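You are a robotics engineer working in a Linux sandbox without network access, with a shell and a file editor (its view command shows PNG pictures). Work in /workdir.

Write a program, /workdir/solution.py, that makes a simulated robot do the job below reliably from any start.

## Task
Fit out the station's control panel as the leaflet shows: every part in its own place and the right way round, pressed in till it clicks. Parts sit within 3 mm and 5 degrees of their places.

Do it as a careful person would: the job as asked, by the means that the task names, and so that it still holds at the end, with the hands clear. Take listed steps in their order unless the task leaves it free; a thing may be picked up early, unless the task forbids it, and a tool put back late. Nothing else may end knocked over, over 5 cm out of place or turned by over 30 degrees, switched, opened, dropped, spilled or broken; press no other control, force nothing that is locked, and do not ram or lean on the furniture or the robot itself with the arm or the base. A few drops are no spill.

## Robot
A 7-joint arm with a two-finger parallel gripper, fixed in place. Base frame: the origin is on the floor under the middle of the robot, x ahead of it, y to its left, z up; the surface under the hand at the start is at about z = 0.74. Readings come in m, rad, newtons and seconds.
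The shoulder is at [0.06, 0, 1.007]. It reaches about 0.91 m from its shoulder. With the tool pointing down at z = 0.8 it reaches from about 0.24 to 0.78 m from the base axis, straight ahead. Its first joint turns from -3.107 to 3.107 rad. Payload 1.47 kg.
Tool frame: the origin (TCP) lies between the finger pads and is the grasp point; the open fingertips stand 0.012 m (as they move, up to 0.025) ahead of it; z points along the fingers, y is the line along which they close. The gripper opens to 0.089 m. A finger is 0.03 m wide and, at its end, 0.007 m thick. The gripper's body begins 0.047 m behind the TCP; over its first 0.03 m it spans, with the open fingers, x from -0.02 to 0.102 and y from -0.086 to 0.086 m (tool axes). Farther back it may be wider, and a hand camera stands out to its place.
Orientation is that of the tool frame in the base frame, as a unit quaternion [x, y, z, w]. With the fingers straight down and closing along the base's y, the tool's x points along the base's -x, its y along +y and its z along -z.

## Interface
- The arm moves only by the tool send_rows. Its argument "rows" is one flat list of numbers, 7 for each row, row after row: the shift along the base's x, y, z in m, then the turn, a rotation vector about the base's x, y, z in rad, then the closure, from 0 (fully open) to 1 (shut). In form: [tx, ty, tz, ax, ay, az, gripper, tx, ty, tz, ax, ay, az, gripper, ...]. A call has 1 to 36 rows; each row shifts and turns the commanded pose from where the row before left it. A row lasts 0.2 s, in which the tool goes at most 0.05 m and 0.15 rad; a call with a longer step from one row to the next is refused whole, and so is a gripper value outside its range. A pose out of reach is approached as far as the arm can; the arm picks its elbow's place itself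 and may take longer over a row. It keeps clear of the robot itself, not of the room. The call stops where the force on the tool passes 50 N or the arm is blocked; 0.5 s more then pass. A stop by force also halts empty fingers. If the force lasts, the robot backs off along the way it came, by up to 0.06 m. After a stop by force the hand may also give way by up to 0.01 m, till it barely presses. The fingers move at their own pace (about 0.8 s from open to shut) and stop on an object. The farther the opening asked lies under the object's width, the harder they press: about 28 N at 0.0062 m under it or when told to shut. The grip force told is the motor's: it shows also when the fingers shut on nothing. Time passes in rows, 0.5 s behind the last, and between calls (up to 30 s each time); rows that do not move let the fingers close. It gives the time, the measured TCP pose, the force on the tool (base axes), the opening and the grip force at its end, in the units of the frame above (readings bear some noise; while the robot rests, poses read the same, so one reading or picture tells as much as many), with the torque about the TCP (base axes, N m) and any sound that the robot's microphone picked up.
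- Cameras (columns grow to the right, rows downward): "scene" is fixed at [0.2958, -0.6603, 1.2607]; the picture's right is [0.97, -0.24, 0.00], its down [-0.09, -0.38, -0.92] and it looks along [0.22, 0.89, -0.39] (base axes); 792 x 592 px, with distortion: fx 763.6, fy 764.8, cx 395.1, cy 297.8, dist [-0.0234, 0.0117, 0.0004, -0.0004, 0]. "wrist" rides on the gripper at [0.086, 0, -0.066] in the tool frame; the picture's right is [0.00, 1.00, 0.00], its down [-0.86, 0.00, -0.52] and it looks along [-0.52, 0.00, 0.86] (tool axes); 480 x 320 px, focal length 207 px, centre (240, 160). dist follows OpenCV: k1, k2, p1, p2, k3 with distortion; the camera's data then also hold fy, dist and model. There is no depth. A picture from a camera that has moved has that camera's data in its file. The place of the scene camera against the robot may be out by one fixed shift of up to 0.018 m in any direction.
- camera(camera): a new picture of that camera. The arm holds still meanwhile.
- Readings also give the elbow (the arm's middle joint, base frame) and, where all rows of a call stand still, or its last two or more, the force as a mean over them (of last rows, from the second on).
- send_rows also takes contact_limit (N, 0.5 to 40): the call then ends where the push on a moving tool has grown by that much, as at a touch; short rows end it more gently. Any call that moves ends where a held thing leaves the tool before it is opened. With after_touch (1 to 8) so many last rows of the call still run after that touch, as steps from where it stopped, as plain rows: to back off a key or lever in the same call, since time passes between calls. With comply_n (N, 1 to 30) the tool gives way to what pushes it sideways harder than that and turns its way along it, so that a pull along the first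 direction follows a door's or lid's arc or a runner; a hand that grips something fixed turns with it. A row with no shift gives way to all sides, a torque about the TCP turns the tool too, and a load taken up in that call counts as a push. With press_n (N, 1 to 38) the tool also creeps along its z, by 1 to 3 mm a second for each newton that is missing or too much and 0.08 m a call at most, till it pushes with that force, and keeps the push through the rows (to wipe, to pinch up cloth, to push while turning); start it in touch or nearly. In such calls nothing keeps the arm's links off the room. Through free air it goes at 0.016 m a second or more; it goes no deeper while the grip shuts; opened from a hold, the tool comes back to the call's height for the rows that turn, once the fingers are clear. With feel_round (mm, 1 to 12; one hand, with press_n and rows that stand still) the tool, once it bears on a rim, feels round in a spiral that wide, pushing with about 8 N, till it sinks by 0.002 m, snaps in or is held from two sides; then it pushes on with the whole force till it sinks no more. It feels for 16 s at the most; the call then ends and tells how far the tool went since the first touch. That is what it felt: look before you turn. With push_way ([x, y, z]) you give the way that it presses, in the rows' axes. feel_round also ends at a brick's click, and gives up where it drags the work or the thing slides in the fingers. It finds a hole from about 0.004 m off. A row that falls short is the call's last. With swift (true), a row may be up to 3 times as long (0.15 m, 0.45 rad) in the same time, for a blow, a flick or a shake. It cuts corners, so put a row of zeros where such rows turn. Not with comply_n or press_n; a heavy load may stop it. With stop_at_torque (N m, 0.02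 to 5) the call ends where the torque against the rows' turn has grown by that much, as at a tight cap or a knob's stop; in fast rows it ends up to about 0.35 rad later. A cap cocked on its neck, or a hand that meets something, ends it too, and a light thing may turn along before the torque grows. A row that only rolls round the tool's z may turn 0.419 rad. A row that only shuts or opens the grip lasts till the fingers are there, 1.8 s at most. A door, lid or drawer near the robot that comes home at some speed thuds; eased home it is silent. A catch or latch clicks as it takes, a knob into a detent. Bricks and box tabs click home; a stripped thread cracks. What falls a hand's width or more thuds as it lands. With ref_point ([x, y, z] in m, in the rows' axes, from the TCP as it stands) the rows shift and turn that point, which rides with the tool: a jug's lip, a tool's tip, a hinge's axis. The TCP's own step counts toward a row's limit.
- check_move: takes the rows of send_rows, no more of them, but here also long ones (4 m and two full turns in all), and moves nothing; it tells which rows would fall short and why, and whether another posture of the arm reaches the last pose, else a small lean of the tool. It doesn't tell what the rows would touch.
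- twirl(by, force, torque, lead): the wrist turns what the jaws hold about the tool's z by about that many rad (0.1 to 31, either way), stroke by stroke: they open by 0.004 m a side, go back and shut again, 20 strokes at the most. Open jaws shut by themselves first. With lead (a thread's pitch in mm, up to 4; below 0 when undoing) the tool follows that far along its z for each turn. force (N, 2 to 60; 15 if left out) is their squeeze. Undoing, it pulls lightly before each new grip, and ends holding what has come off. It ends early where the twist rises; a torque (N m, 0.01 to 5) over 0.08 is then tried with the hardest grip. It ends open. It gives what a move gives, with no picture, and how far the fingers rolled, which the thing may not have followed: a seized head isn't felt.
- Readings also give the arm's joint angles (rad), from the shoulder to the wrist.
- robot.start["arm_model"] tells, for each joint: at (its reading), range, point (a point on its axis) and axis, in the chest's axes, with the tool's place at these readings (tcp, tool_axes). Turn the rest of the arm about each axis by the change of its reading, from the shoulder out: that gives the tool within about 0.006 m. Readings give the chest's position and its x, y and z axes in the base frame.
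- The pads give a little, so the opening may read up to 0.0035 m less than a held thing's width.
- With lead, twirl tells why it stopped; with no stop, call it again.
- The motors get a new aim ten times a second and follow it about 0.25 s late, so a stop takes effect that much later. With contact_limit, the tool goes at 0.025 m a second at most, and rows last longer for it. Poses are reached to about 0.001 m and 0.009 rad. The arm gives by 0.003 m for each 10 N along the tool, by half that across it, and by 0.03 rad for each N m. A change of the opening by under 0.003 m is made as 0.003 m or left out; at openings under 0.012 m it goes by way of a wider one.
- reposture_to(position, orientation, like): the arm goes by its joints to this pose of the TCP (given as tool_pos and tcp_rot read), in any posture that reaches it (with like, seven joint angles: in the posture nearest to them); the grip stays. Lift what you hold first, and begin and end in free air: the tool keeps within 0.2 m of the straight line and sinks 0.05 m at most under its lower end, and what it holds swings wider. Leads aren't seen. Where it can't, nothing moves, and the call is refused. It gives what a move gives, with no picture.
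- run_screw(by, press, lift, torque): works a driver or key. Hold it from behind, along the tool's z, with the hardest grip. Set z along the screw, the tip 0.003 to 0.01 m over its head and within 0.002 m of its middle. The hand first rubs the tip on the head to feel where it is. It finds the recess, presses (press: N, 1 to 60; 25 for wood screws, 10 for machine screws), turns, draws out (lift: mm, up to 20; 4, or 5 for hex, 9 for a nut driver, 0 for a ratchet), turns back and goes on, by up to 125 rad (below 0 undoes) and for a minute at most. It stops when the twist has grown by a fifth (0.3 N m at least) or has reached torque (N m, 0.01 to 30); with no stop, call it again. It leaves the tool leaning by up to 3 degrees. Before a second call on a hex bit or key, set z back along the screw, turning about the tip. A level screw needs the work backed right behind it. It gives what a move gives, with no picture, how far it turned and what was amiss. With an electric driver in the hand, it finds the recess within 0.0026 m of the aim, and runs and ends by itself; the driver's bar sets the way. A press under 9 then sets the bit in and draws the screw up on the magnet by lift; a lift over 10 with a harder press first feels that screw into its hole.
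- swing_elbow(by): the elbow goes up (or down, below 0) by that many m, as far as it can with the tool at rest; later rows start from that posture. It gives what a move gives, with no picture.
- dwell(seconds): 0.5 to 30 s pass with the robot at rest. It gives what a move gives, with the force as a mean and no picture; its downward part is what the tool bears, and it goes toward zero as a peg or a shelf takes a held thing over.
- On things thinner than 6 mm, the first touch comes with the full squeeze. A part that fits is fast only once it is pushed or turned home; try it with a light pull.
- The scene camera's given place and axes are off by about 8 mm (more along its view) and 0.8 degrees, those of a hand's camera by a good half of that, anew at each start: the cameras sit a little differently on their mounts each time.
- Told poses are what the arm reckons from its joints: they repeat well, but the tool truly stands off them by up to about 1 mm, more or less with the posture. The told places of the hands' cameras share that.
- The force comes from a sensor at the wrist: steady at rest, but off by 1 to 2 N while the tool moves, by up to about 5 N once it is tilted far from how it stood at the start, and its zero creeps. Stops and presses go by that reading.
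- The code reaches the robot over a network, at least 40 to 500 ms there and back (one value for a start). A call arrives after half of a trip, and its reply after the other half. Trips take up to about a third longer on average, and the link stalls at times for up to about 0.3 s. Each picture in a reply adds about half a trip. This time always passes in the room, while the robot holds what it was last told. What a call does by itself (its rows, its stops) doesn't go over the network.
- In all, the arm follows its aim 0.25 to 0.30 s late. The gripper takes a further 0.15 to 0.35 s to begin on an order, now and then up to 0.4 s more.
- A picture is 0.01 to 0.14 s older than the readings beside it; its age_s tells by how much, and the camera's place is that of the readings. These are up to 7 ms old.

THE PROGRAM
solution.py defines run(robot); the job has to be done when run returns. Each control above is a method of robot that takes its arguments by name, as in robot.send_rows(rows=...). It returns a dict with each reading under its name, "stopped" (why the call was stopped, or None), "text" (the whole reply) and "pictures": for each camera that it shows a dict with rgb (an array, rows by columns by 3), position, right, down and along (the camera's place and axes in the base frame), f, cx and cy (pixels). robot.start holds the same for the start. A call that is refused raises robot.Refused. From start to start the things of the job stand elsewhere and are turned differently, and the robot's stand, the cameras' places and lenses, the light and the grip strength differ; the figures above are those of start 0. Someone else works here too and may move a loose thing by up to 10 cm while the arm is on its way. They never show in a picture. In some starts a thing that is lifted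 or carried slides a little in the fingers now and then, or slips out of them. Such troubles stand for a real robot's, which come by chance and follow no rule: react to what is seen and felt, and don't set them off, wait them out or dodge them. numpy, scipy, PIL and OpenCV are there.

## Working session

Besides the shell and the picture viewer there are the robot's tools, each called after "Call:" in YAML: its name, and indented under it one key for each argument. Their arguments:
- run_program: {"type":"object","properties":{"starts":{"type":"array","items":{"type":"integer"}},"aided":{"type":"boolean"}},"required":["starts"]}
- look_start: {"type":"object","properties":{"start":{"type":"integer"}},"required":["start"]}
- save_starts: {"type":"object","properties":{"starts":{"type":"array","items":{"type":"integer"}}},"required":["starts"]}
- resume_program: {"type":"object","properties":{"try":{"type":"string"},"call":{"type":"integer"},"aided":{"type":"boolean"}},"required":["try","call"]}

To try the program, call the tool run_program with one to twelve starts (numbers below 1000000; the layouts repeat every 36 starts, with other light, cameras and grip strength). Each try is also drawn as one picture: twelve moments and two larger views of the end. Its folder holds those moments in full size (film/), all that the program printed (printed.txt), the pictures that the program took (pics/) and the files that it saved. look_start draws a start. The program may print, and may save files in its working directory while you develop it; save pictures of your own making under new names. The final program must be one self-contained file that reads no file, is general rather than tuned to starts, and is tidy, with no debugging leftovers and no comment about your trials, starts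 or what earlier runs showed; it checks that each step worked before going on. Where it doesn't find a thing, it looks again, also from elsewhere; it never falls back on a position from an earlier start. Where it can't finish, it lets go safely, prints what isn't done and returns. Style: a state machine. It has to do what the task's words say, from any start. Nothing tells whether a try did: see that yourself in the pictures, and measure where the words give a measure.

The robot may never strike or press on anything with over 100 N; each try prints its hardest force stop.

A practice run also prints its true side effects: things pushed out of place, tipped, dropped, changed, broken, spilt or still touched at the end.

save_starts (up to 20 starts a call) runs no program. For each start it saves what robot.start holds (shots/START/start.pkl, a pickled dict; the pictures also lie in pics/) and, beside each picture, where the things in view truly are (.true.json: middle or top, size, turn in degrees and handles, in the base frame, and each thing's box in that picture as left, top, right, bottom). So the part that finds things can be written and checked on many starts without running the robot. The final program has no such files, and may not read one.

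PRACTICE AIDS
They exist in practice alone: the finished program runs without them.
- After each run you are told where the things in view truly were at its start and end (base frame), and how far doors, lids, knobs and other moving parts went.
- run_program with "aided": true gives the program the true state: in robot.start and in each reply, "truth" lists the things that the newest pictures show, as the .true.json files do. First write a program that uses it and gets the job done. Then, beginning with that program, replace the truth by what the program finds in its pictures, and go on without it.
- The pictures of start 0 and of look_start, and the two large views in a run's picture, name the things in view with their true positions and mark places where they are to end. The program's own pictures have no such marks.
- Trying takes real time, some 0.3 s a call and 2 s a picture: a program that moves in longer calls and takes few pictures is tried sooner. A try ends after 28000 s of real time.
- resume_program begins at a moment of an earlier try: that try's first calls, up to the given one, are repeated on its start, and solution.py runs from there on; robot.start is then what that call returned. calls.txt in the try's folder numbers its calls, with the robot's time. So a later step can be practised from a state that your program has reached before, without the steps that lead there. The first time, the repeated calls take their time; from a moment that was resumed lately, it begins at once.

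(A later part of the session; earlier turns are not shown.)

View /workdir/v/a.png

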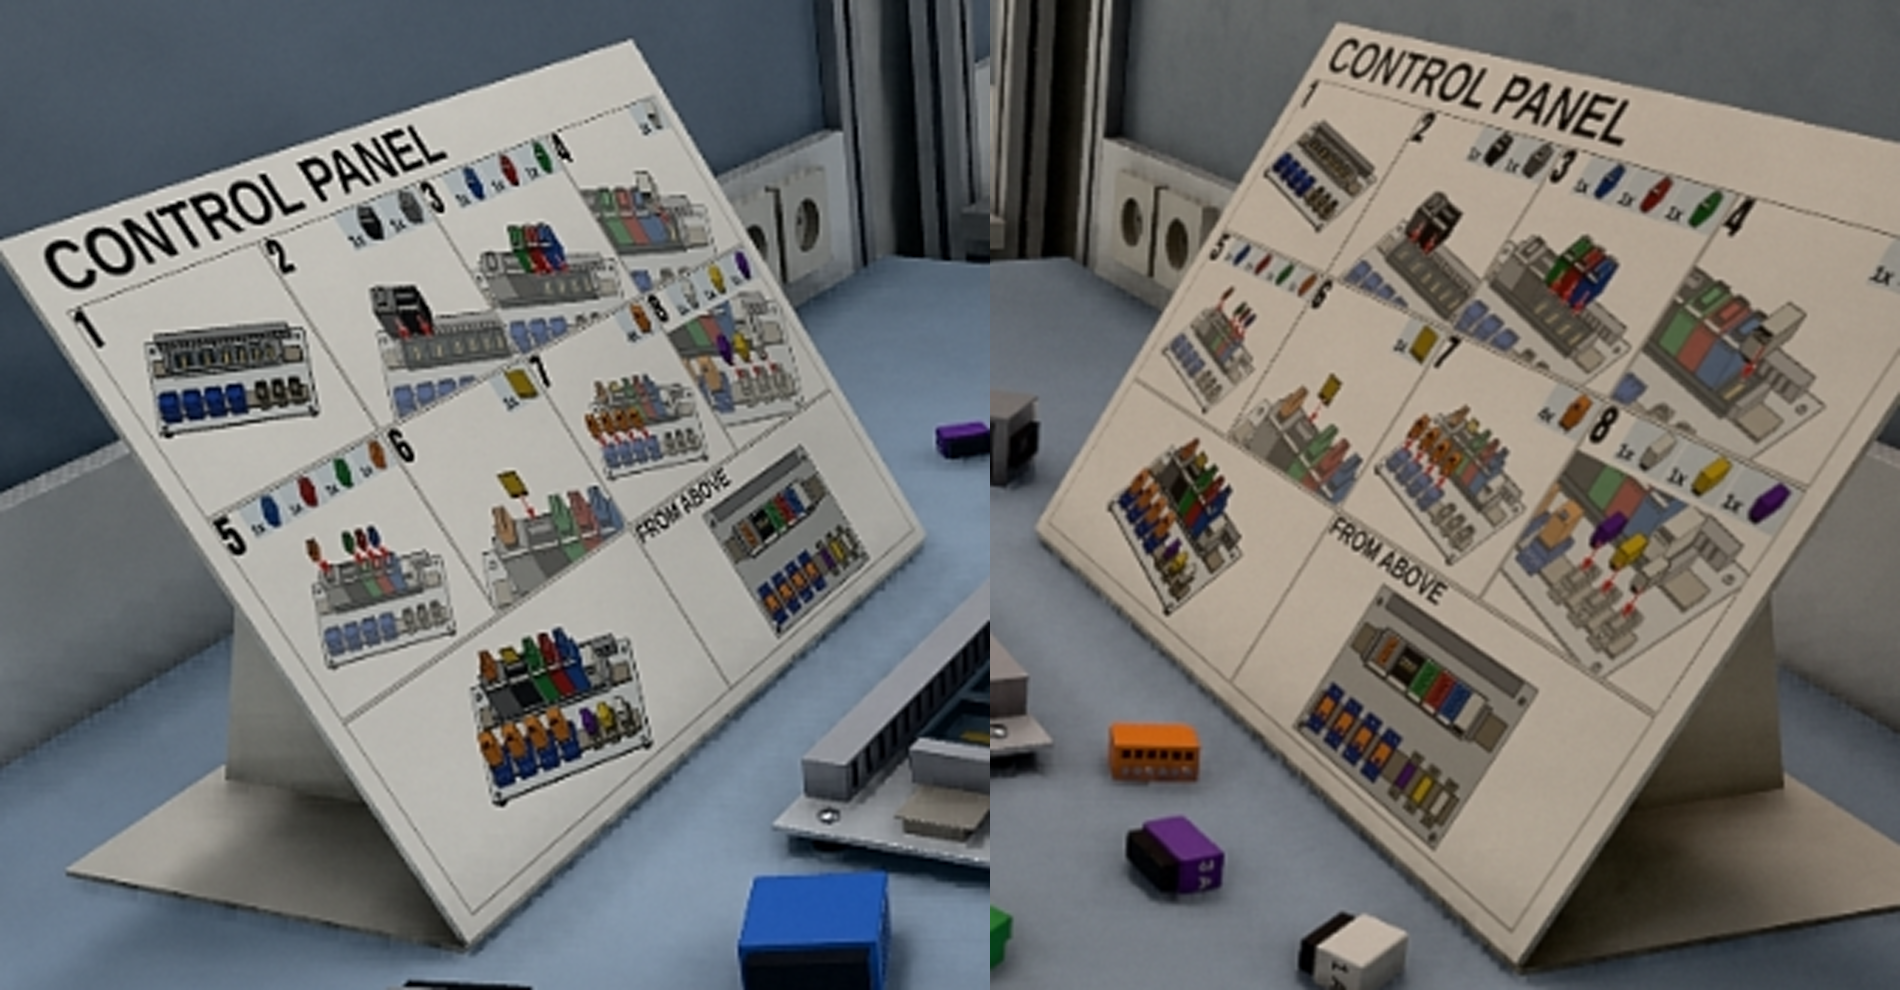

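```bash
cd /workdir; mkdir -p dev; cat > dev/geo.py <<'E'
import numpy as np, cv2, pickle, json
from scipy.spatial.transform import Rotation as Rot
def load(s): return pickle.load(open(f'/workdir/shots/{s}/start.pkl','rb'))
def back(p,uv,z):
    uv=np.array(uv,float).reshape(-1,1,2)
    K=np.array([[p['f'],0,p['cx']],[0,p.get('fy',p['f']),p['cy']],[0,0,1]])
    n=cv2.undistortPoints(uv,K,np.array(p.get('dist',[0]*5),float)).reshape(-1,2)
    d=n[:,:1]*np.array(p['right'])+n[:,1:]*np.array(p['down'])+np.array(p['along'])
    return np.array(p['position'])+d*((z-p['position'][2])/d[:,2:])
E
python3 -c "
import sys; sys.path.insert(0,'dev')
from geo import *
p=load(0)['pictures']['scene']
print(back(p,[(213,357),(467,343),(412,400),(318,270),(510,330)],0.745))
print(back(p,[(0,362),(640,591),(215,212)],0.74))
print(back(p,[(370,120),(569,149)],0.94))
print(back(p,[(370,120),(569,149)],0.96))
for s in range(36):
    d=load(s); w=d['pictures']['wrist']; R=Rot.from_quat(d['tcp_rot']).as_matrix()
    print(s,w['f'],w['cx'],w['cy'],w.get('dist'),(R.T@(w['position']-d['tool_pos'])).round(4),(R.T@w['along']).round(4),d['pictures']['scene']['f'],d['joint angles'])
"
```

```text
[[0.27655418 0.36157786 0.745     ]
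 [0.65013268 0.31570052 0.745     ]
 [0.52613997 0.17499355 0.745     ]
 [0.47804669 0.67354455 0.745     ]
 [0.73021002 0.34252081 0.745     ]]
[[-0.02602783  0.4299404   0.74      ]
 [ 0.64282914 -0.19524718  0.74      ]
 [ 0.30145747  1.12187301  0.74      ]]
[[0.67511414 1.11065086 0.94      ]
 [0.98830033 0.7069362  0.94      ]]
[[0.65145875 1.00020803 0.96      ]
 [0.94511353 0.62167046 0.96      ]]
0 207.1 240.0 160.0 None [ 0.0856  0.0001 -0.0664] [-5.176e-01  8.000e-04  8.556e-01] 763.6 [1.0, -0.525, -0.398, 2.108, -0.197, 1.525, -2.482]
1 207.1 240.0 160.0 None [ 0.0859 -0.0006 -0.0665] [-5.172e-01 -5.000e-04  8.558e-01] 659.8 [1.211, -0.251, -0.016, 2.173, -0.005, 1.22, -1.944]
2 207.1 240.0 160.0 None [ 0.0875  0.0001 -0.0664] [-0.5163  0.0012  0.8564] 721.5 [1.646, -0.696, -1.122, 2.176, -0.634, 1.363, -2.353]
3 207.1 240.0 160.0 None [ 0.0857 -0.0006 -0.0667] [-0.5153  0.0011  0.857 ] 763.6 [1.098, -0.485, -0.457, 2.107, -0.208, 1.48, -2.433]
4 207.1 240.0 160.0 None [ 0.0865 -0.0006 -0.0666] [-0.517  -0.0009  0.8559] 618.4 [1.201, 0.002, 0.023, 1.688, 0.0, 1.452, -1.918]
5 207.1 240.0 160.0 None [ 0.0882 -0.0005 -0.0663] [-5.178e-01  4.000e-04  8.555e-01] 763.6 [1.061, -0.185, 0.003, 2.145, 0.0, 1.18, -2.079]
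6 207.1 240.0 160.0 None [ 0.0862 -0.0003 -0.0665] [-5.168e-01 -3.000e-04  8.562e-01] 675.1 [1.545, -0.66, -1.148, 2.154, -0.613, 1.344, -2.492]
7 207.1 240.0 160.0 None [ 0.0857  0.0003 -0.0665] [-5.167e-01  8.000e-04  8.561e-01] 706.7 [1.578, -0.744, -1.052, 2.044, -0.63, 1.534, -2.447]
8 207.1 240.0 160.0 None [ 0.0861 -0.0007 -0.0663] [-5.174e-01  1.000e-04  8.558e-01] 699.2 [1.384, -0.801, -0.927, 2.115, -0.611, 1.581, -2.51]
9 207.1 240.0 160.0 None [ 0.0859  0.0004 -0.0666] [-0.5174 -0.002   0.8557] 763.6 [1.614, 0.143, 0.005, 1.651, -0.002, 1.349, -1.52]
10 207.1 240.0 160.0 None [ 0.087   0.0006 -0.0668] [-5.164e-01  1.000e-04  8.564e-01] 683.9 [-1.747, -0.826, 0.897, 2.089, 0.616, 1.632, 2.143]
11 207.1 240.0 160.0 None [ 0.0863  0.0006 -0.0664] [-5.172e-01 -4.000e-04  8.559e-01] 727.4 [0.843, 0.047, 0.005, 1.681, -0.002, 1.414, -2.292]
12 207.1 240.0 160.0 None [ 0.0854 -0.0009 -0.0668] [-5.170e-01 -1.000e-04  8.561e-01] 674.2 [1.585, 0.164, 0.003, 1.658, 0.0, 1.321, -1.553]
13 207.1 240.0 160.0 None [ 0.0871 -0.0008 -0.0665] [-0.5179  0.0011  0.8555] 613.4 [1.094, -0.34, 0.002, 2.046, 0.0, 1.436, -2.046]
14 207.1 240.0 160.0 None [ 0.0873  0.     -0.0665] [-5.165e-01  2.000e-04  8.562e-01] 700.6 [0.764, -0.223, -0.117, 1.943, -0.028, 1.421, -2.489]
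15 207.1 240.0 160.0 None [ 0.0855  0.0008 -0.0666] [-0.5163  0.0019  0.8564] 670.8 [1.45, 1.1, -2.047, 2.108, 0.923, 1.691, 2.325]
16 207.1 240.0 160.0 None [ 0.0857  0.0002 -0.0665] [-5.166e-01 -4.000e-04  8.563e-01] 687.5 [0.635, -0.148, -0.009, 2.033, -0.002, 1.257, -2.515]
17 207.1 240.0 160.0 None [ 0.0864 -0.0011 -0.0666] [-0.5179  0.0015  0.8554] 676.7 [0.618, 0.017, 0.04, 1.777, -0.002, 1.347, -2.482]
18 207.1 240.0 160.0 None [ 0.0872 -0.0005 -0.0666] [-5.159e-01 -1.000e-04  8.567e-01] 725.9 [1.442, 1.061, -2.098, 2.026, 0.874, 1.751, 2.351]
19 207.1 240.0 160.0 None [ 0.0866 -0.0007 -0.0667] [-5.156e-01 -8.000e-04  8.568e-01] 674.9 [1.148, -0.354, 0.002, 2.061, 0.0, 1.435, -1.991]
20 207.1 240.0 160.0 None [ 0.0873  0.0003 -0.0665] [-0.5168 -0.0011  0.8562] 691.1 [0.489, 0.01, 0.054, 1.703, 0.0, 1.428, -2.597]
21 207.1 240.0 160.0 None [ 0.0866 -0.0011 -0.0667] [-0.5179  0.0013  0.8554] 675.0 [1.731, -0.374, -0.003, 2.224, -0.002, 1.29, -1.408]
22 207.1 240.0 160.0 None [ 0.0868 -0.0006 -0.0666] [-0.5159  0.0023  0.8567] 700.1 [-0.777, -0.25, 0.276, 1.967, 0.068, 1.415, 2.621]
23 207.1 240.0 160.0 None [ 0.0875  0.0004 -0.0666] [-5.154e-01 -2.000e-04  8.569e-01] 652.5 [-1.007, -0.19, 0.003, 1.957, 0.0, 1.372, 2.138]
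24 207.1 240.0 160.0 None [ 0.0857 -0.0004 -0.0664] [-0.5162 -0.0016  0.8565] 673.5 [1.189, -0.766, -0.588, 2.183, -0.394, 1.627, -2.424]
25 207.1 240.0 160.0 None [ 0.0872 -0.0002 -0.067 ] [-0.5171  0.0012  0.8559] 763.6 [1.581, -0.695, -1.012, 2.196, -0.585, 1.396, -2.334]
26 207.1 240.0 160.0 None [ 0.0867 -0.001  -0.0664] [-0.5184 -0.0019  0.8551] 763.6 [1.592, -0.639, -1.065, 2.089, -0.555, 1.424, -2.426]
27 207.1 240.0 160.0 None [ 0.0854 -0.     -0.0665] [-5.160e-01 -6.000e-04  8.567e-01] 653.1 [1.293, -0.597, -0.656, 2.065, -0.353, 1.569, -2.41]
28 207.1 240.0 160.0 None [ 0.0858 -0.0002 -0.0664] [-5.159e-01  1.000e-04  8.566e-01] 763.6 [1.578, -0.199, 0.026, 1.953, 0.005, 1.388, -1.539]
29 207.1 240.0 160.0 None [ 0.0873  0.0003 -0.0664] [-5.171e-01  4.000e-04  8.559e-01] 673.8 [1.134, 0.002, 0.026, 1.744, 0.0, 1.396, -1.981]
30 207.1 240.0 160.0 None [ 0.087  -0.0004 -0.0664] [-0.5154  0.0012  0.8569] 682.7 [1.234, -0.33, 0.052, 2.269, 0.012, 1.204, -1.866]
31 207.1 240.0 160.0 None [ 0.0864 -0.0011 -0.0664] [-0.5164  0.0009  0.8564] 744.0 [-1.724, -0.878, 1.117, 2.126, 0.764, 1.522, 2.286]
32 207.1 240.0 160.0 None [ 0.0871 -0.0002 -0.0667] [-5.185e-01  8.000e-04  8.551e-01] 694.0 [0.426, 0.024, 0.162, 1.915, -0.005, 1.204, -2.552]
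33 207.1 240.0 160.0 None [ 0.0845  0.     -0.0645] [-0.517  -0.0014  0.8559] 763.6 [0.836, 0.044, 0.014, 1.744, 0.0, 1.354, -2.292]
34 207.1 240.0 160.0 None [ 0.0857 -0.0001 -0.0665] [-5.162e-01  1.000e-04  8.565e-01] 746.9 [1.635, -0.178, 0.033, 2.039, 0.005, 1.281, -1.475]
35 207.1 240.0 160.0 None [ 0.0856 -0.0005 -0.0663] [-0.517   0.0013  0.856 ] 763.6 [0.813, -0.204, 0.021, 2.072, 0.005, 1.274, -2.309]
```

```bash
cd /workdir; cat > dev/xlib.py <<'E'
import numpy as np, pickle, time
from scipy.spatial.transform import Rotation as Rot
CAMP=np.array([0.086,0,-0.066]); CAMR=np.array([[0,1,0],[-0.8556,0,-0.5176],[-0.5176,0,0.8556]]).T
class X:
    def __init__(s,robot):
        s.r=robot; s.last=robot.start; s.g=0.0; s.log=[]
    @property
    def p(s): return np.array(s.last['tool_pos'])
    @property
    def R(s): return Rot.from_quat(s.last['tcp_rot']).as_matrix()
    def rows(s,rows,**k):
        t=time.time()
        s.last=s.r.send_rows(rows=[float(v) for r in rows for v in r],**k)
        print('rows',len(rows),'t',round(time.time()-t,2),'clock',s.last['clock'],s.last['tool_pos'],s.last['wrist_force'],s.last['gripper_width'],s.last['stopped'],list(s.last.get('pictures',{})),s.last['joint angles'])
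        return s.last
    def goto(s,p,R=None,step=0.045,**k):
        R=s.R if R is None else R
        d=np.array(p)-s.p; w=Rot.from_matrix(R@s.R.T).as_rotvec()
        n=int(max(1,np.ceil(np.linalg.norm(d)/step),np.ceil(np.linalg.norm(w)/0.14)))
        while n>0:
            m=min(n,36); r=s.rows([list(d/n)+list(w/n)+[s.g]]*m,**k); d=d*(n-m)/n; w=w*(n-m)/n; n-=m
        return r
    def look(s,target,along,down,dist):
        along=np.array(along,float); along/=np.linalg.norm(along); down=np.array(down,float); down-=along*(down@along); down/=np.linalg.norm(down)
        C=np.array([np.cross(down,along),down,along]).T
        R=C@CAMR.T; R=Rot.from_matrix(R).as_matrix()
        return np.array(target)-along*dist-R@CAMP,R
    def snap(s,tag,cam='wrist'):
        t=time.time(); r=s.r.camera(camera=cam); print('snap',tag,round(time.time()-t,2))
        s.log.append((tag,r)); return r
    def save(s,name='log.pkl'): pickle.dump(s.log,open(name,'wb'))
E
cat > dev/e1.py <<'E'
def run(robot):
    x=X(robot)
    n=np.array([0.8,0.605,0]); n/=np.linalg.norm(n); ex=np.array([n[1],-n[0],0]); up=np.array([0,0,1.])
    bc=np.array([0.604,0.508,0.745]); a=np.radians(32); sl=n*np.sin(a)+up*np.cos(a); al=n*np.cos(a)-up*np.sin(a)
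    r=x.goto(*x.look(bc+sl*0.16,al,-sl,0.27)); print(r['text']); print(r.keys()); x.snap('leaf')
    for h in (0.235,0.16):
        for u in ((-0.14,-0.05,0.05,0.14) if h>0.2 else (0.14,0.05,-0.05,-0.14)):
            x.goto(*x.look(bc+sl*h+ex*u,al,-sl,0.15)); x.snap('leaf')
    al2=n*np.cos(a+0.25)-up*np.sin(a+0.25)
    for u in (-0.1,0.1):
        x.goto(*x.look(bc+sl*0.075+ex*u,al2,-sl,0.165)); x.snap('leaf')
    pc=np.array([0.463,0.339,0.76])
    x.goto(x.p+[-0.03,-0.03,0.08])
    x.goto(*x.look(pc,-up,n,0.26)); x.snap('panel')
    for u in (-0.09,0,0.09):
        for v in (-0.04,0.04):
            x.goto(*x.look(pc+n*v+ex*u,-up,n,0.17)); x.snap('panel')
    x.snap('scene','scene')
    x.save()
E
cat dev/xlib.py dev/e1.py > solution.py
```

```text
(no output)
```

Call:
run_program:
  starts: [0]
  aided: true

```text
start 0: the program ran to its end; ended at 30 s after 38 calls; force stops 0; side effects: none; picture: runs/004_start0/film.png
truly, at the start (base frame, m): power module middle [0.377, 0.52, 0.761], turned 92.0 degrees; processor module middle [0.146, 0.579, 0.761], turned 25.0 degrees; input module middle [0.307, 0.68, 0.754], turned 144.0 degrees; output module middle [0.195, 0.381, 0.754], turned -105.0 degrees; analogue module middle [0.297, 0.26, 0.754], turned -47.0 degrees; end module middle [0.259, 0.487, 0.752], turned 105.0 degrees; orange terminal block middle [0.507, 0.122, 0.748], turned -124.0 degrees; green terminal block middle [0.711, -0.037, 0.748], turned 98.0 degrees; red terminal block middle [0.673, 0.151, 0.748], turned -92.0 degrees; blue terminal block middle [0.468, 0.084, 0.748], turned 8.0 degrees; memory card middle [0.421, 0.138, 0.76], turned -45.0 degrees; plug-in relay middle [0.374, 0.199, 0.751], turned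 166.0 degrees; plug-in relay middle [0.488, -0.004, 0.751], turned -73.0 degrees; plug-in relay middle [0.648, 0.004, 0.751], turned -76.0 degrees; plug-in relay middle [0.443, 0.17, 0.751], turned 128.0 degrees; purple fuse carrier middle [0.563, 0.166, 0.747], turned -177.0 degrees
truly, at the end (base frame, m): power module middle [0.377, 0.52, 0.761], turned 92.0 degrees; processor module middle [0.146, 0.579, 0.761], turned 25.0 degrees; input module middle [0.307, 0.68, 0.754], turned 144.0 degrees; output module middle [0.195, 0.381, 0.754], turned -105.0 degrees; analogue module middle [0.297, 0.26, 0.754], turned -47.0 degrees; end module middle [0.259, 0.487, 0.752], turned 105.0 degrees; orange terminal block middle [0.507, 0.122, 0.748], turned -124.0 degrees; green terminal block middle [0.711, -0.037, 0.748], turned 98.0 degrees; red terminal block middle [0.673, 0.151, 0.748], turned -92.0 degrees; blue terminal block middle [0.468, 0.084, 0.748], turned 8.0 degrees; memory card middle [0.421, 0.138, 0.76], turned -45.0 degrees; plug-in relay middle [0.374, 0.199, 0.751], turned 166.0 degrees; plug-in relay middle [0.488, -0.004, 0.751], turned -73.0 degrees; plug-in relay middle [0.648, 0.004, 0.751], turned -76.0 degrees; plug-in relay middle [0.443, 0.17, 0.751], turned 128.0 degrees; purple fuse carrier middle [0.563, 0.166, 0.747], turned -177.0 degrees
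0888 None [] [3.061, -1.806, -1.597, 2.012, -0.187, -1.279, -1.656]
snap leaf 0.34
rows 4 t 0.58 clock 8.6 [0.5482, 0.4665, 0.9367] [-0.3, 0.1, -0.2] 0.0888 None [] [3.061, -1.822, -1.58, 1.995, -0.188, -1.26, -1.676]
snap leaf 0.3
rows 5 t 0.74 clock 10.5 [0.738, 0.4335, 0.9362] [-0.3, -0.5, 0.1] 0.0888 None [] [3.047, -1.723, -1.595, 1.463, -0.171, -0.724, -1.527]
snap leaf 0.58
rows 2 t 0.41 clock 11.9 [0.7057, 0.41, 0.8727] [-0.3, -0.1, -0.2] 0.0888 None [] [2.943, -1.834, -1.696, 1.609, -0.358, -0.798, -1.431]
snap leaf 0.28
rows 2 t 0.41 clock 13.2 [0.6708, 0.4569, 0.8738] [-0.3, -0.1, 0.3] 0.0888 None [] [3.06, -1.953, -1.546, 1.602, -0.333, -0.862, -1.63]
snap leaf 0.26
rows 3 t 0.43 clock 14.3 [0.6708, 0.4568, 0.874] [-0.5, -0.2, 0.1] 0.0888 None [] [3.06, -1.953, -1.546, 1.602, -0.333, -0.864, -1.63]
snap leaf 0.29
rows 5 t 0.45 clock 15.4 [0.6708, 0.4568, 0.8739] [-0.4, -0.1, 0.3] 0.0888 None [] [3.06, -1.953, -1.546, 1.602, -0.333, -0.864, -1.63]
snap leaf 0.27
rows 5 t 0.48 clock 16.4 [0.6697, 0.457, 0.8731] [-0.1, -0.5, 0.0] 0.0888 None [] [3.06, -1.953, -1.546, 1.607, -0.325, -0.867, -1.628]
snap leaf 0.53
rows 2 t 0.48 clock 17.7 [0.6376, 0.4082, 0.8282] [0.2, -0.2, 0.1] 0.0888 None [] [2.902, -1.744, -1.738, 1.855, 0.023, -0.988, -1.616]
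snap leaf 0.27
rows 3 t 0.54 clock 19.2 [0.6081, 0.3784, 0.9081] [0.0, -0.1, -0.3] 0.0888 None [] [2.782, -1.581, -1.642, 2.091, 0.222, -1.087, -1.651]
rows 23 t 1.64 clock 23.6 [0.5228, 0.3653, 0.9167] [-0.5, -0.2, 0.4] 0.0888 None [] [3.06, -1.325, -1.658, 0.951, -0.653, 1.813, -2.178]
snap panel 0.66
rows 6 t 0.31 clock 24.6 [0.5202, 0.3658, 0.9139] [-0.1, 0.0, 0.7] 0.0888 None [] [3.058, -1.323, -1.662, 0.967, -0.66, 1.81, -2.187]
snap panel 0.33
rows 6 t 0.3 clock 25.7 [0.5201, 0.3659, 0.913] [-0.1, -0.2, 0.5] 0.0888 None [] [3.058, -1.325, -1.662, 0.969, -0.66, 1.808, -2.187]
snap panel 0.3
rows 6 t 0.41 clock 26.7 [0.519, 0.3635, 0.9105] [-0.3, 0.3, 0.1] 0.0888 None [] [3.058, -1.321, -1.665, 0.974, -0.668, 1.817, -2.197]
snap panel 0.3
rows 6 t 0.42 clock 27.8 [0.5197, 0.3634, 0.9093] [0.0, -0.1, -0.2] 0.0888 None [] [3.061, -1.325, -1.667, 0.967, -0.67, 1.819, -2.201]
snap panel 0.31
rows 6 t 0.39 clock 28.9 [0.5198, 0.3591, 0.9069] [0.0, -0.2, 0.4] 0.0888 None [] [3.054, -1.323, -1.669, 0.979, -0.679, 1.82, -2.217]
snap panel 0.55
rows 5 t 0.36 clock 29.9 [0.5198, 0.3591, 0.9068] [-0.1, -0.1, 0.4] 0.0888 None [] [3.054, -1.323, -1.669, 0.979, -0.679, 1.82, -2.217]
snap panel 0.29
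snap scene 0.86
```

```bash
cd /workdir; ls runs/004_start0 runs/004_start0/pics | head -80; head -c 5000 runs/004_start0/printed.txt; cat runs/004_start0/calls.txt | head
```

```text
runs/004_start0:
calls.txt
film
film.png
log.pkl
pics
printed.txt
solution.py

runs/004_start0/pics:
000_scene.json
000_scene.png
000_wrist.json
000_wrist.png
003_wrist.json
003_wrist.png
005_wrist.json
005_wrist.png
007_wrist.json
007_wrist.png
009_wrist.json
009_wrist.png
012_wrist.json
012_wrist.png
014_wrist.json
014_wrist.png
016_wrist.json
016_wrist.png
018_wrist.json
018_wrist.png
020_wrist.json
020_wrist.png
023_wrist.json
023_wrist.png
025_wrist.json
025_wrist.png
029_wrist.json
029_wrist.png
031_wrist.json
031_wrist.png
033_wrist.json
033_wrist.png
035_wrist.json
035_wrist.png
037_wrist.json
037_wrist.png
040_wrist.json
040_wrist.png
042_wrist.json
042_wrist.png
043_scene.json
043_scene.png
rows 20 t 2.72 clock 5.3 [0.5402, 0.4609, 0.9367] [-0.1, 0.2, -0.1] 0.0888 None [] [3.058, -1.672, -1.702, 2.026, -0.154, -1.307, -1.501]
clock: 5.3
tool_pos: [0.5402, 0.4609, 0.9367]
tcp_rot: [0.675, 0.227, 0.666, -0.223]
wrist_force: [-0.1, 0.2, -0.1]
wrist_torque: [0.0, -0.01, -0.03]
gripper_width: 0.0888
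grasp_force: 0.1
joint angles: [3.058, -1.672, -1.702, 2.026, -0.154, -1.307, -1.501]
elbow: [0.3541, 0.028, 0.9711]
joints allow a turn about the tool's z of: [4.887, -1.571]
chest position: [-0.0002, 0.0002, 1.007]
chest axes: [[1.0, 0.0001, 0.0], [-0.0001, 1.0, 0.0], [0.0, 0.0, 1.0]]
dict_keys(['stopped', 'text', 'clock', 'tool_pos', 'tcp_rot', 'wrist_force', 'wrist_torque', 'gripper_width', 'grasp_force', 'joint angles', 'elbow', "joints allow a turn about the tool's z of", 'chest position', 'chest axes', 'truth', 'pictures'])
snap leaf 0.73
rows 5 t 0.56 clock 6.4 [0.5419, 0.4655, 0.9363] [-0.3, -0.5, -0.2] 0.0888 None [] [3.061, -1.806, -1.597, 2.012, -0.187, -1.279, -1.656]
snap leaf 0.31
rows 4 t 0.56 clock 7.5 [0.5418, 0.4655, 0.9365] [-0.2, -0.5, -0.2] 0.0888 None [] [3.061, -1.806, -1.597, 2.012, -0.187, -1.279, -1.656]
snap leaf 0.34
rows 4 t 0.58 clock 8.6 [0.5482, 0.4665, 0.9367] [-0.3, 0.1, -0.2] 0.0888 None [] [3.061, -1.822, -1.58, 1.995, -0.188, -1.26, -1.676]
snap leaf 0.3
rows 5 t 0.74 clock 10.5 [0.738, 0.4335, 0.9362] [-0.3, -0.5, 0.1] 0.0888 None [] [3.047, -1.723, -1.595, 1.463, -0.171, -0.724, -1.527]
snap leaf 0.58
rows 2 t 0.41 clock 11.9 [0.7057, 0.41, 0.8727] [-0.3, -0.1, -0.2] 0.0888 None [] [2.943, -1.834, -1.696, 1.609, -0.358, -0.798, -1.431]
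snap leaf 0.28
rows 2 t 0.41 clock 13.2 [0.6708, 0.4569, 0.8738] [-0.3, -0.1, 0.3] 0.0888 None [] [3.06, -1.953, -1.546, 1.602, -0.333, -0.862, -1.63]
snap leaf 0.26
rows 3 t 0.43 clock 14.3 [0.6708, 0.4568, 0.874] [-0.5, -0.2, 0.1] 0.0888 None [] [3.06, -1.953, -1.546, 1.602, -0.333, -0.864, -1.63]
snap leaf 0.29
rows 5 t 0.45 clock 15.4 [0.6708, 0.4568, 0.8739] [-0.4, -0.1, 0.3] 0.0888 None [] [3.06, -1.953, -1.546, 1.602, -0.333, -0.864, -1.63]
snap leaf 0.27
rows 5 t 0.48 clock 16.4 [0.6697, 0.457, 0.8731] [-0.1, -0.5, 0.0] 0.0888 None [] [3.06, -1.953, -1.546, 1.607, -0.325, -0.867, -1.628]
snap leaf 0.53
rows 2 t 0.48 clock 17.7 [0.6376, 0.4082, 0.8282] [0.2, -0.2, 0.1] 0.0888 None [] [2.902, -1.744, -1.738, 1.855, 0.023, -0.988, -1.616]
snap leaf 0.27
rows 3 t 0.54 clock 19.2 [0.6081, 0.3784, 0.9081] [0.0, -0.1, -0.3] 0.0888 None [] [2.782, -1.581, -1.642, 2.091, 0.222, -1.087, -1.651]
rows 23 t 1.64 clock 23.6 [0.5228, 0.3653, 0.9167] [-0.5, -0.2, 0.4] 0.0888 None [] [3.06, -1.325, -1.658, 0.951, -0.653, 1.813, -2.178]
snap panel 0.66
rows 6 t 0.31 clock 24.6 [0.5202, 0.3658, 0.9139] [-0.1, 0.0, 0.7] 0.0888 None [] [3.058, -1.323, -1.662, 0.967, -0.66, 1.81, -2.187]
snap panel 0.33
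rows 6 t 0.3 clock 25.7 [0.5201, 0.3659, 0.913] [-0.1, -0.2, 0.5] 0.0888 None [] [3.058, -1.325, -1.662, 0.969, -0.66, 1.808, -2.187]
snap panel 0.3
rows 6 t 0.41 clock 26.7 [0.519, 0.3635, 0.9105] [-0.3, 0.3, 0.1] 0.0888 None [] [3.058, -1.321, -1.665, 0.974, -0.668, 1.817, -2.197]
snap panel 0.3
rows 6 t 0.42 clock 27.8 [0.5197, 0.3634, 0.9093] [0.0, -0.1, -0.2] 0.0888 None [] [3.061, -1.325, -1.667, 0.967, -0.67, 1.819, -2.201]
snap panel 0.31
rows 6 t 0.39 clock 28.9 [0.5198, 0.3591, 0.9069] [0.0, -0.2, 0.4] 0.0888 None [] [3.054, -1.323, -1.669, 0.979, -0.679, 1.82, -2.217]
snap panel 0.55
rows 5 t 0.36 clock 29.9 [0.5198, 0.3591, 0.9068] [-0.1, -0.1, 0.4] 0.0888 None [] [3.054, -1.323, -1.669, 0.979, -0.679, 1.82, -2.217]
snap panel 0.29
snap scene 0.86
1 5.3 s send_rows
2 5.4 s camera
3 6.4 s send_rows
4 6.5 s camera
5 7.5 s send_rows
6 7.6 s camera
7 8.6 s send_rows
8 8.7 s camera
9 10.5 s send_rows
10 10.6 s camera
```

View /workdir/runs/004_start0/film.png

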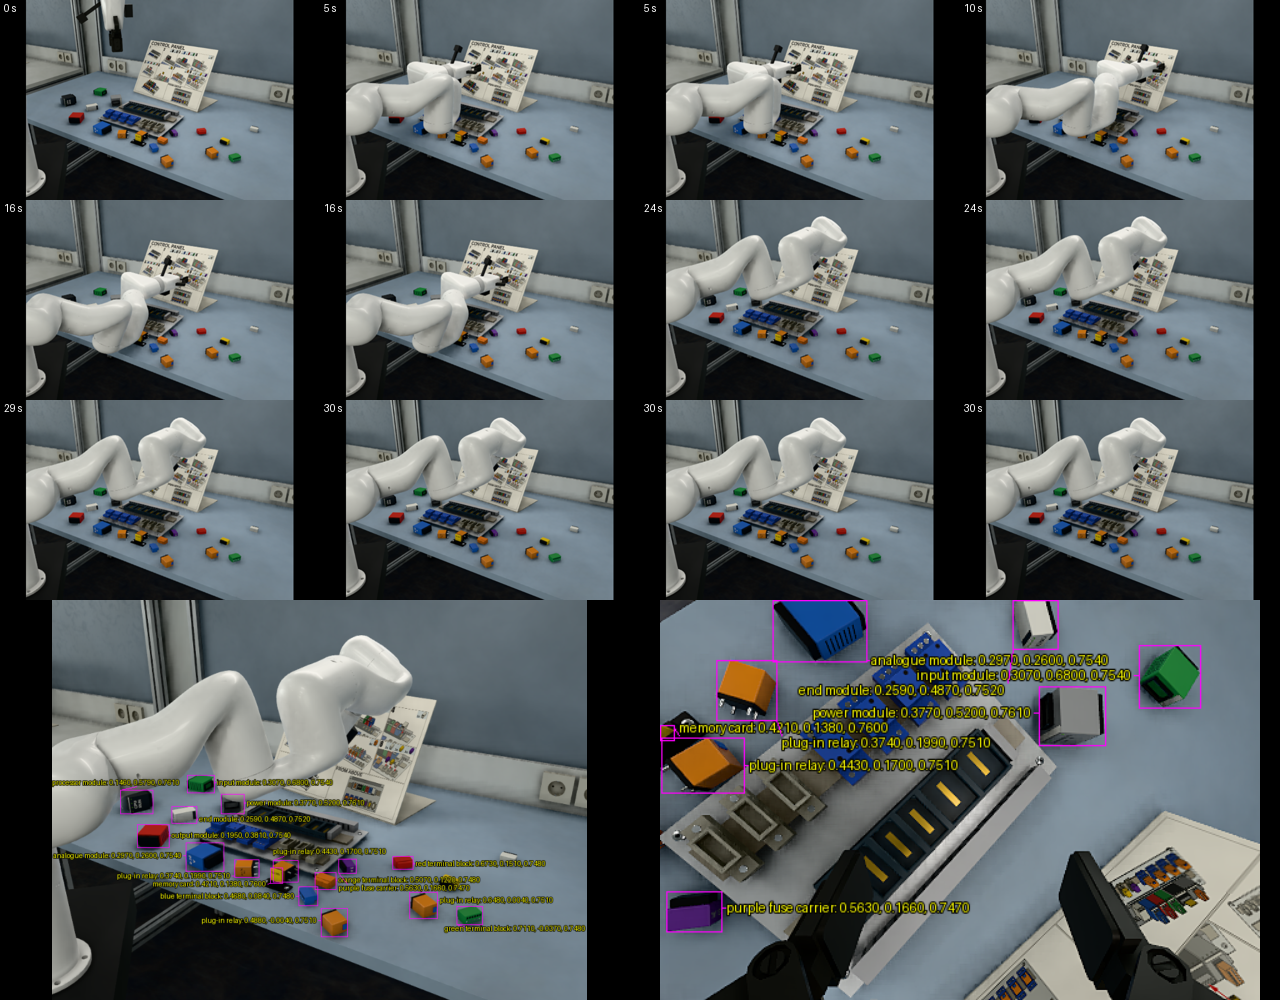

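```bash
cd /workdir; cat > dev/mont.py <<'E'
import sys,cv2,numpy as np
def mont(files,out,cols=2,sc=2,crop=None):
    ims=[]
    for f in files:
        i=cv2.imread(f) if isinstance(f,str) else f
        if crop: i=i[crop[1]:crop[3],crop[0]:crop[2]]
        i=cv2.resize(i,None,fx=sc,fy=sc,interpolation=cv2.INTER_CUBIC)
        if isinstance(f,str): cv2.putText(i,f.split('/')[-1],(4,14),0,0.5,(0,255,255),1)
        ims.append(i)
    h=max(i.shape[0] for i in ims); w=max(i.shape[1] for i in ims)
    ims=[cv2.copyMakeBorder(i,0,h-i.shape[0],0,w-i.shape[1],0) for i in ims]
    while len(ims)%cols: ims.append(ims[0]*0)
    cv2.imwrite(out,np.vstack([np.hstack(ims[i:i+cols]) for i in range(0,len(ims),cols)]))
if __name__=='__main__':
    mont(sys.argv[4:],sys.argv[1],int(sys.argv[2]),float(sys.argv[3]))
E
p=runs/004_start0/pics; python3 dev/mont.py v/a.png 2 2 $p/003_wrist.png $p/012_wrist.png $p/016_wrist.png $p/025_wrist.png
```

```text
(no output)
```

View /workdir/v/a.png

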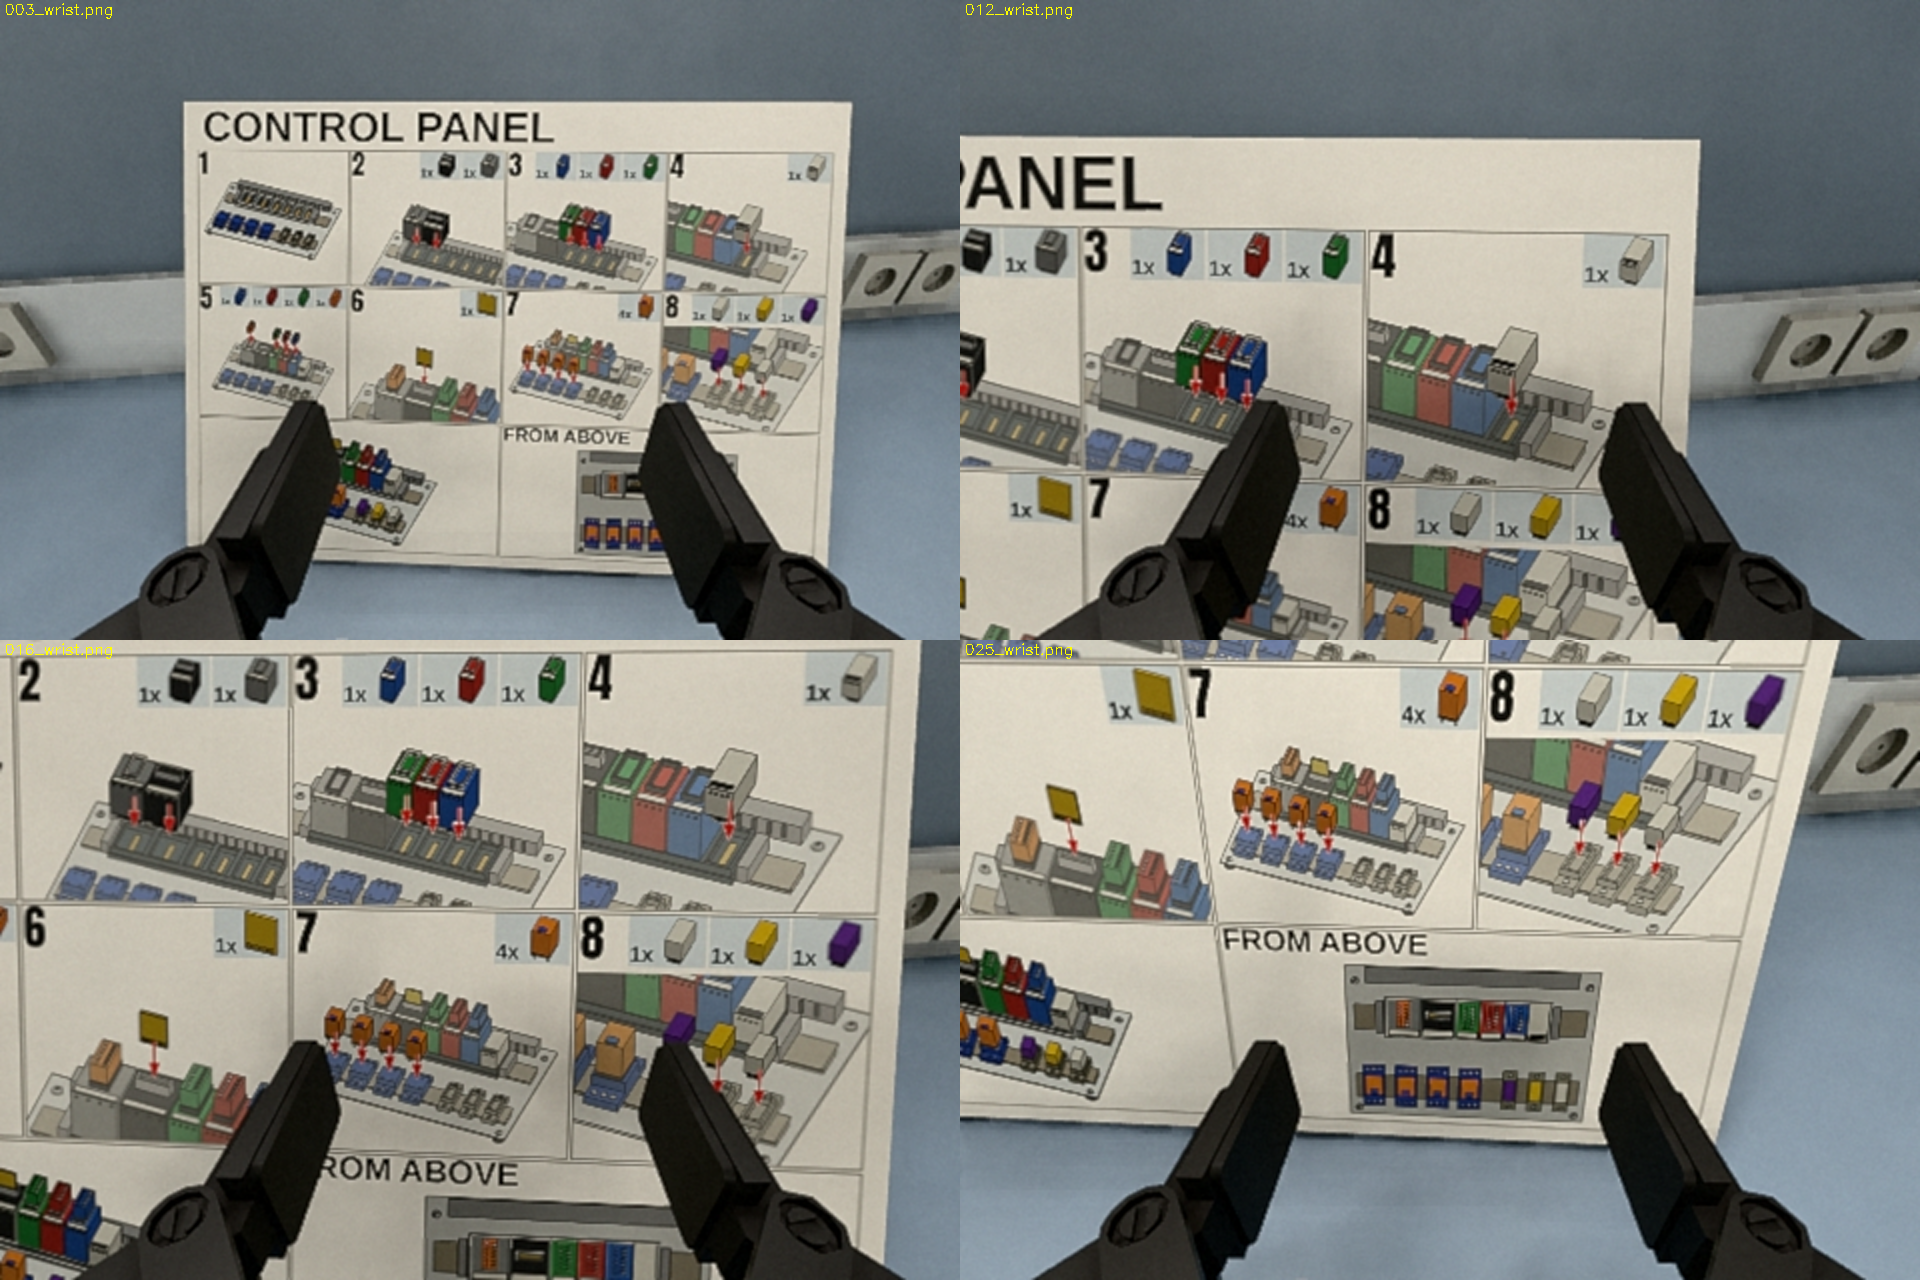

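```bash
cd /workdir; cat > dev/kin.py <<'E'
class Arm:
    def __init__(s,start):
        m=start['arm_model']
        s.q0=np.array(m['at']); s.lim=np.array(m['range']); s.ax=np.array(m['axis']); s.ax/=np.linalg.norm(s.ax,axis=1)[:,None]
        C=np.array(start['chest axes']).T; c=np.array(start['chest position'])
        s.ax=s.ax@C.T; s.pt=np.array(m['point'])@C.T+c; s.tcp=C@np.array(m['tcp'])+c
        s.R0=Rot.from_matrix(C@np.array(m['tool_axes']).T).as_matrix()
        s.K=[np.array([[0,-a[2],a[1]],[a[2],0,-a[0]],[-a[1],a[0],0]]) for a in s.ax]; s.K2=[k@k for k in s.K]
    def fk(s,q):
        R=np.eye(3); t=np.zeros(3); P=np.empty((7,3)); A=np.empty((7,3)); d=q-s.q0
        for i in range(7):
            P[i]=R@s.pt[i]+t; A[i]=R@s.ax[i]
            R=R@(np.eye(3)+np.sin(d[i])*s.K[i]+(1-np.cos(d[i]))*s.K2[i]); t=P[i]-R@s.pt[i]
        return R@s.tcp+t,R@s.R0,P,A
    def ik(s,p,R,q,it=60,margin=0.12):
        q=np.array(q,float); lo=s.lim[:,0]+margin; hi=s.lim[:,1]-margin
        for k in range(it):
            pp,RR,P,A=s.fk(q)
            e=np.r_[p-pp,0.3*cv2.Rodrigues(R@RR.T)[0].ravel()]
            J=np.vstack([np.cross(A,pp-P).T,0.3*A.T])
            Ji=J.T@np.linalg.inv(J@J.T+1e-4*np.eye(6))
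            g=np.zeros(7); g[2]=-0.5*q[2]
            dq=Ji@e+(g-Ji@(J@g) if k<it-15 else 0)
            m=np.abs(dq).max()
            q=np.clip(q+dq*min(1,0.4/max(m,1e-9)),lo,hi)
            if m<2e-4: break
        pp,RR,P,A=s.fk(q)
        return q,np.linalg.norm(p-pp)+0.3*np.linalg.norm(cv2.Rodrigues(R@RR.T)[0])
    def solve(s,p,R):
        w=p-0.25*R[:,2]; a=np.arctan2(w[1],w[0]-0.06); best=None
        for q5,q6 in ((0,1.3),(1.5,0.8),(-1.5,0.8),(0,-0.5)):
            for q7 in (0,2,-2):
                q,e=s.ik(p,R,[a,0.2,0,1.5,q5,q6,q7])
                c=1000*e+abs(q[2])+0.3*abs(q[4])+0.1*abs(q[6])
                if best is None or c<best[0]: best=(c,q,e)
        return best[1],best[2]
E
sed -i '1s/.*/import numpy as np, pickle, time, cv2/' dev/xlib.py
cat >> dev/xlib.py <<'E'
    def jump(s,p,R):
        q,e=s.arm.solve(np.array(p),R); t=time.time()
        if e>1e-3: print('NO IK',p,e); return None
        try: s.last=s.r.reposture_to(position=[float(v) for v in p],orientation=[float(v) for v in Rot.from_matrix(R).as_quat()],like=[float(v) for v in q])
        except s.r.Refused as ex: print('REFUSED',ex); return None
        print('jump t',round(time.time()-t,2),'clock',s.last['clock'],np.round(s.p-p,4),s.last['stopped'],q.round(2),s.last['joint angles']); return s.last
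E
cat > dev/e2.py <<'E'
def run(robot):
    x=X(robot); x.arm=Arm(robot.start)
    n=np.array([0.8,0.605,0]); n/=np.linalg.norm(n); ex=np.array([n[1],-n[0],0]); up=np.array([0,0,1.])
    bc=np.array([0.604,0.508,0.745]); a=np.radians(32); sl=n*np.sin(a)+up*np.cos(a); al=n*np.cos(a)-up*np.sin(a)
    pc=np.array([0.463,0.339,0.76])
    r=x.jump(*x.look(pc,-up,-n,0.32)); print(r['text']); x.snap('panel')
    x.goto(*x.look(pc,-up,-n,0.22)); x.snap('panel')
    for v in (-0.05,0.04):
      for u in ((-0.09,0,0.09) if v<0 else (0.09,0,-0.09)):
            x.goto(*x.look(pc+n*v+ex*u,-up,-n,0.16)); x.snap('panel')
    x.goto(x.p+[-0.08,-0.06,0.1])
    # leaflet upside down, camera under the hand for the lower rows
    x.jump(*x.look(bc+sl*0.1,al-up*0.5,-sl,0.27)); x.snap('leaf')
    for u,h in ((-0.1,0.06),(0.09,0.06),(0.05,0.16),(-0.05,0.16),(-0.14,0.16)):
        x.jump(*x.look(bc+sl*h+ex*u,al-up*0.35,-sl,0.2))
        x.goto(*x.look(bc+sl*h+ex*u,al-up*0.35,-sl,0.12)); x.snap('leaf')
        x.goto(*x.look(bc+sl*h+ex*u,al-up*0.35,-sl,0.2))
    x.snap('scene','scene')
    x.save()
E
python3 - <<'E'
import sys; sys.path.insert(0,'/workdir/dev')
from geo import *
exec(open('/workdir/dev/xlib.py').read()); exec(open('/workdir/dev/kin.py').read())
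for s in (0,5,10):
    d=load(s); arm=Arm(d); p,R,P,A=arm.fk(np.zeros(7)); print(p.round(4),R.round(3).tolist(),P.round(4).tolist(),A.round(3).tolist())
x=X.__new__(X)
n=np.array([0.8,0.605,0]); n/=np.linalg.norm(n); ex=np.array([n[1],-n[0],0]); up=np.array([0,0,1.])
bc=np.array([0.604,0.508,0.745]); a=np.radians(32); sl=n*np.sin(a)+up*np.cos(a); al=n*np.cos(a)-up*np.sin(a)
pc=np.array([0.463,0.339,0.76])
for tgt in [x.look(pc,-up,-n,0.32),x.look(pc,-up,-n,0.16),x.look(bc+sl*0.06-0.1*ex,al-up*0.35,-sl,0.12),x.look(bc+sl*0.16-0.1*ex,al-up*0.35,-sl,0.12)]:
    t=time.time(); q,e=arm.solve(*tgt); print(tgt[0].round(3),tgt[1][:,2].round(2),q.round(2),e,time.time()-t, arm.fk(q)[2][[3,4]].round(2).tolist())
    p,R=tgt; tips=[p+R@[sx,sy,0.012] for sx in (-.015,.015) for sy in (-.05,.05)]; print([round((bc-t)@al,3) for t in tips],[round(t[2],3) for t in tips])
E
```

```text
[-4.1100e-02  1.0000e-04  1.8893e+00] [[-1.0, -0.0, 0.0], [0.0, -1.0, -0.0], [0.0, -0.0, 1.0]] [[0.0598, 0.0002, 1.007], [0.0598, 0.0002, 1.007], [0.0598, 0.0002, 1.3], [0.1123, 0.0002, 1.3], [0.0349, 0.0002, 1.6425], [0.0349, 0.0002, 1.6425], [-0.0411, 0.0002, 1.7395]] [[0.0, 0.0, 1.0], [0.0, 1.0, 0.0], [0.0, 0.0, 1.0], [0.0, 1.0, 0.0], [-0.0, 0.0, 1.0], [0.0, 1.0, 0.0], [0.0, -0.0, 1.0]]
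[-0.0409 -0.      1.8893] [[-1.0, -0.0, 0.0], [0.0, -1.0, -0.0], [0.0, -0.0, 1.0]] [[0.0599, -0.0, 1.007], [0.0599, -0.0, 1.007], [0.0599, -0.0, 1.3], [0.1125, -0.0, 1.3], [0.0351, -0.0, 1.6425], [0.0351, -0.0, 1.6425], [-0.0409, -0.0, 1.7395]] [[0.0, 0.0, 1.0], [0.0, 1.0, 0.0], [0.0, 0.0, 1.0], [0.0, 1.0, -0.0], [0.0, -0.0, 1.0], [0.0, 1.0, 0.0], [0.0, -0.0, 1.0]]
[-4.1200e-02 -1.0000e-04  1.8892e+00] [[-1.0, 0.0, -0.0], [-0.0, -1.0, -0.0], [-0.0, -0.0, 1.0]] [[0.06, -0.0001, 1.007], [0.06, -0.0001, 1.007], [0.06, -0.0001, 1.3], [0.1125, -0.0002, 1.3], [0.0349, -0.0002, 1.6424], [0.0349, -0.0002, 1.6424], [-0.0411, -0.0001, 1.7394]] [[0.0, 0.0, 1.0], [0.0, 1.0, 0.0], [-0.0, -0.0, 1.0], [-0.0, 1.0, 0.0], [-0.0, -0.0, 1.0], [-0.0, 1.0, 0.0], [-0.0, -0.0, 1.0]]
[0.432 0.315 0.979] [ 0.41  0.31 -0.86] [ 0.71 -0.25  0.    2.49 -0.09  0.36  0.13] 9.921771720585826e-08 0.08668828010559082 [[0.04, -0.01, 1.3], [0.28, 0.19, 1.15]]
[np.float64(0.335), np.float64(0.335), np.float64(0.322), np.float64(0.322)] [np.float64(0.961), np.float64(0.961), np.float64(0.977), np.float64(0.977)]
[0.432 0.315 0.819] [ 0.41  0.31 -0.86] [ 0.83  0.19 -0.02  2.59  0.44 -0.19 -0.29] 2.9581913744916654e-07 0.10065889358520508 [[0.13, 0.08, 1.28], [0.27, 0.22, 0.99]]
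[np.float64(0.251), np.float64(0.251), np.float64(0.237), np.float64(0.237)] [np.float64(0.801), np.float64(0.801), np.float64(0.817), np.float64(0.817)]
[0.536 0.582 0.782] [ 0.77  0.58 -0.26] [ 1.03  1.25 -0.    1.45  0.48 -0.91 -0.2 ] 2.987351085208066e-08 0.09430837631225586 [[0.21, 0.25, 1.05], [0.32, 0.44, 0.77]]
[np.float64(0.012), np.float64(0.012), np.float64(0.021), np.float64(0.021)] [np.float64(0.765), np.float64(0.765), np.float64(0.794), np.float64(0.794)]
[0.578 0.614 0.867] [ 0.77  0.58 -0.26] [ 1.02  1.15 -0.    1.31  0.58 -0.7  -0.36] 6.366574942642723e-08 0.09334921836853027 [[0.21, 0.25, 1.08], [0.36, 0.48, 0.86]]
[np.float64(0.012), np.float64(0.012), np.float64(0.021), np.float64(0.021)] [np.float64(0.849), np.float64(0.849), np.float64(0.878), np.float64(0.878)]
```

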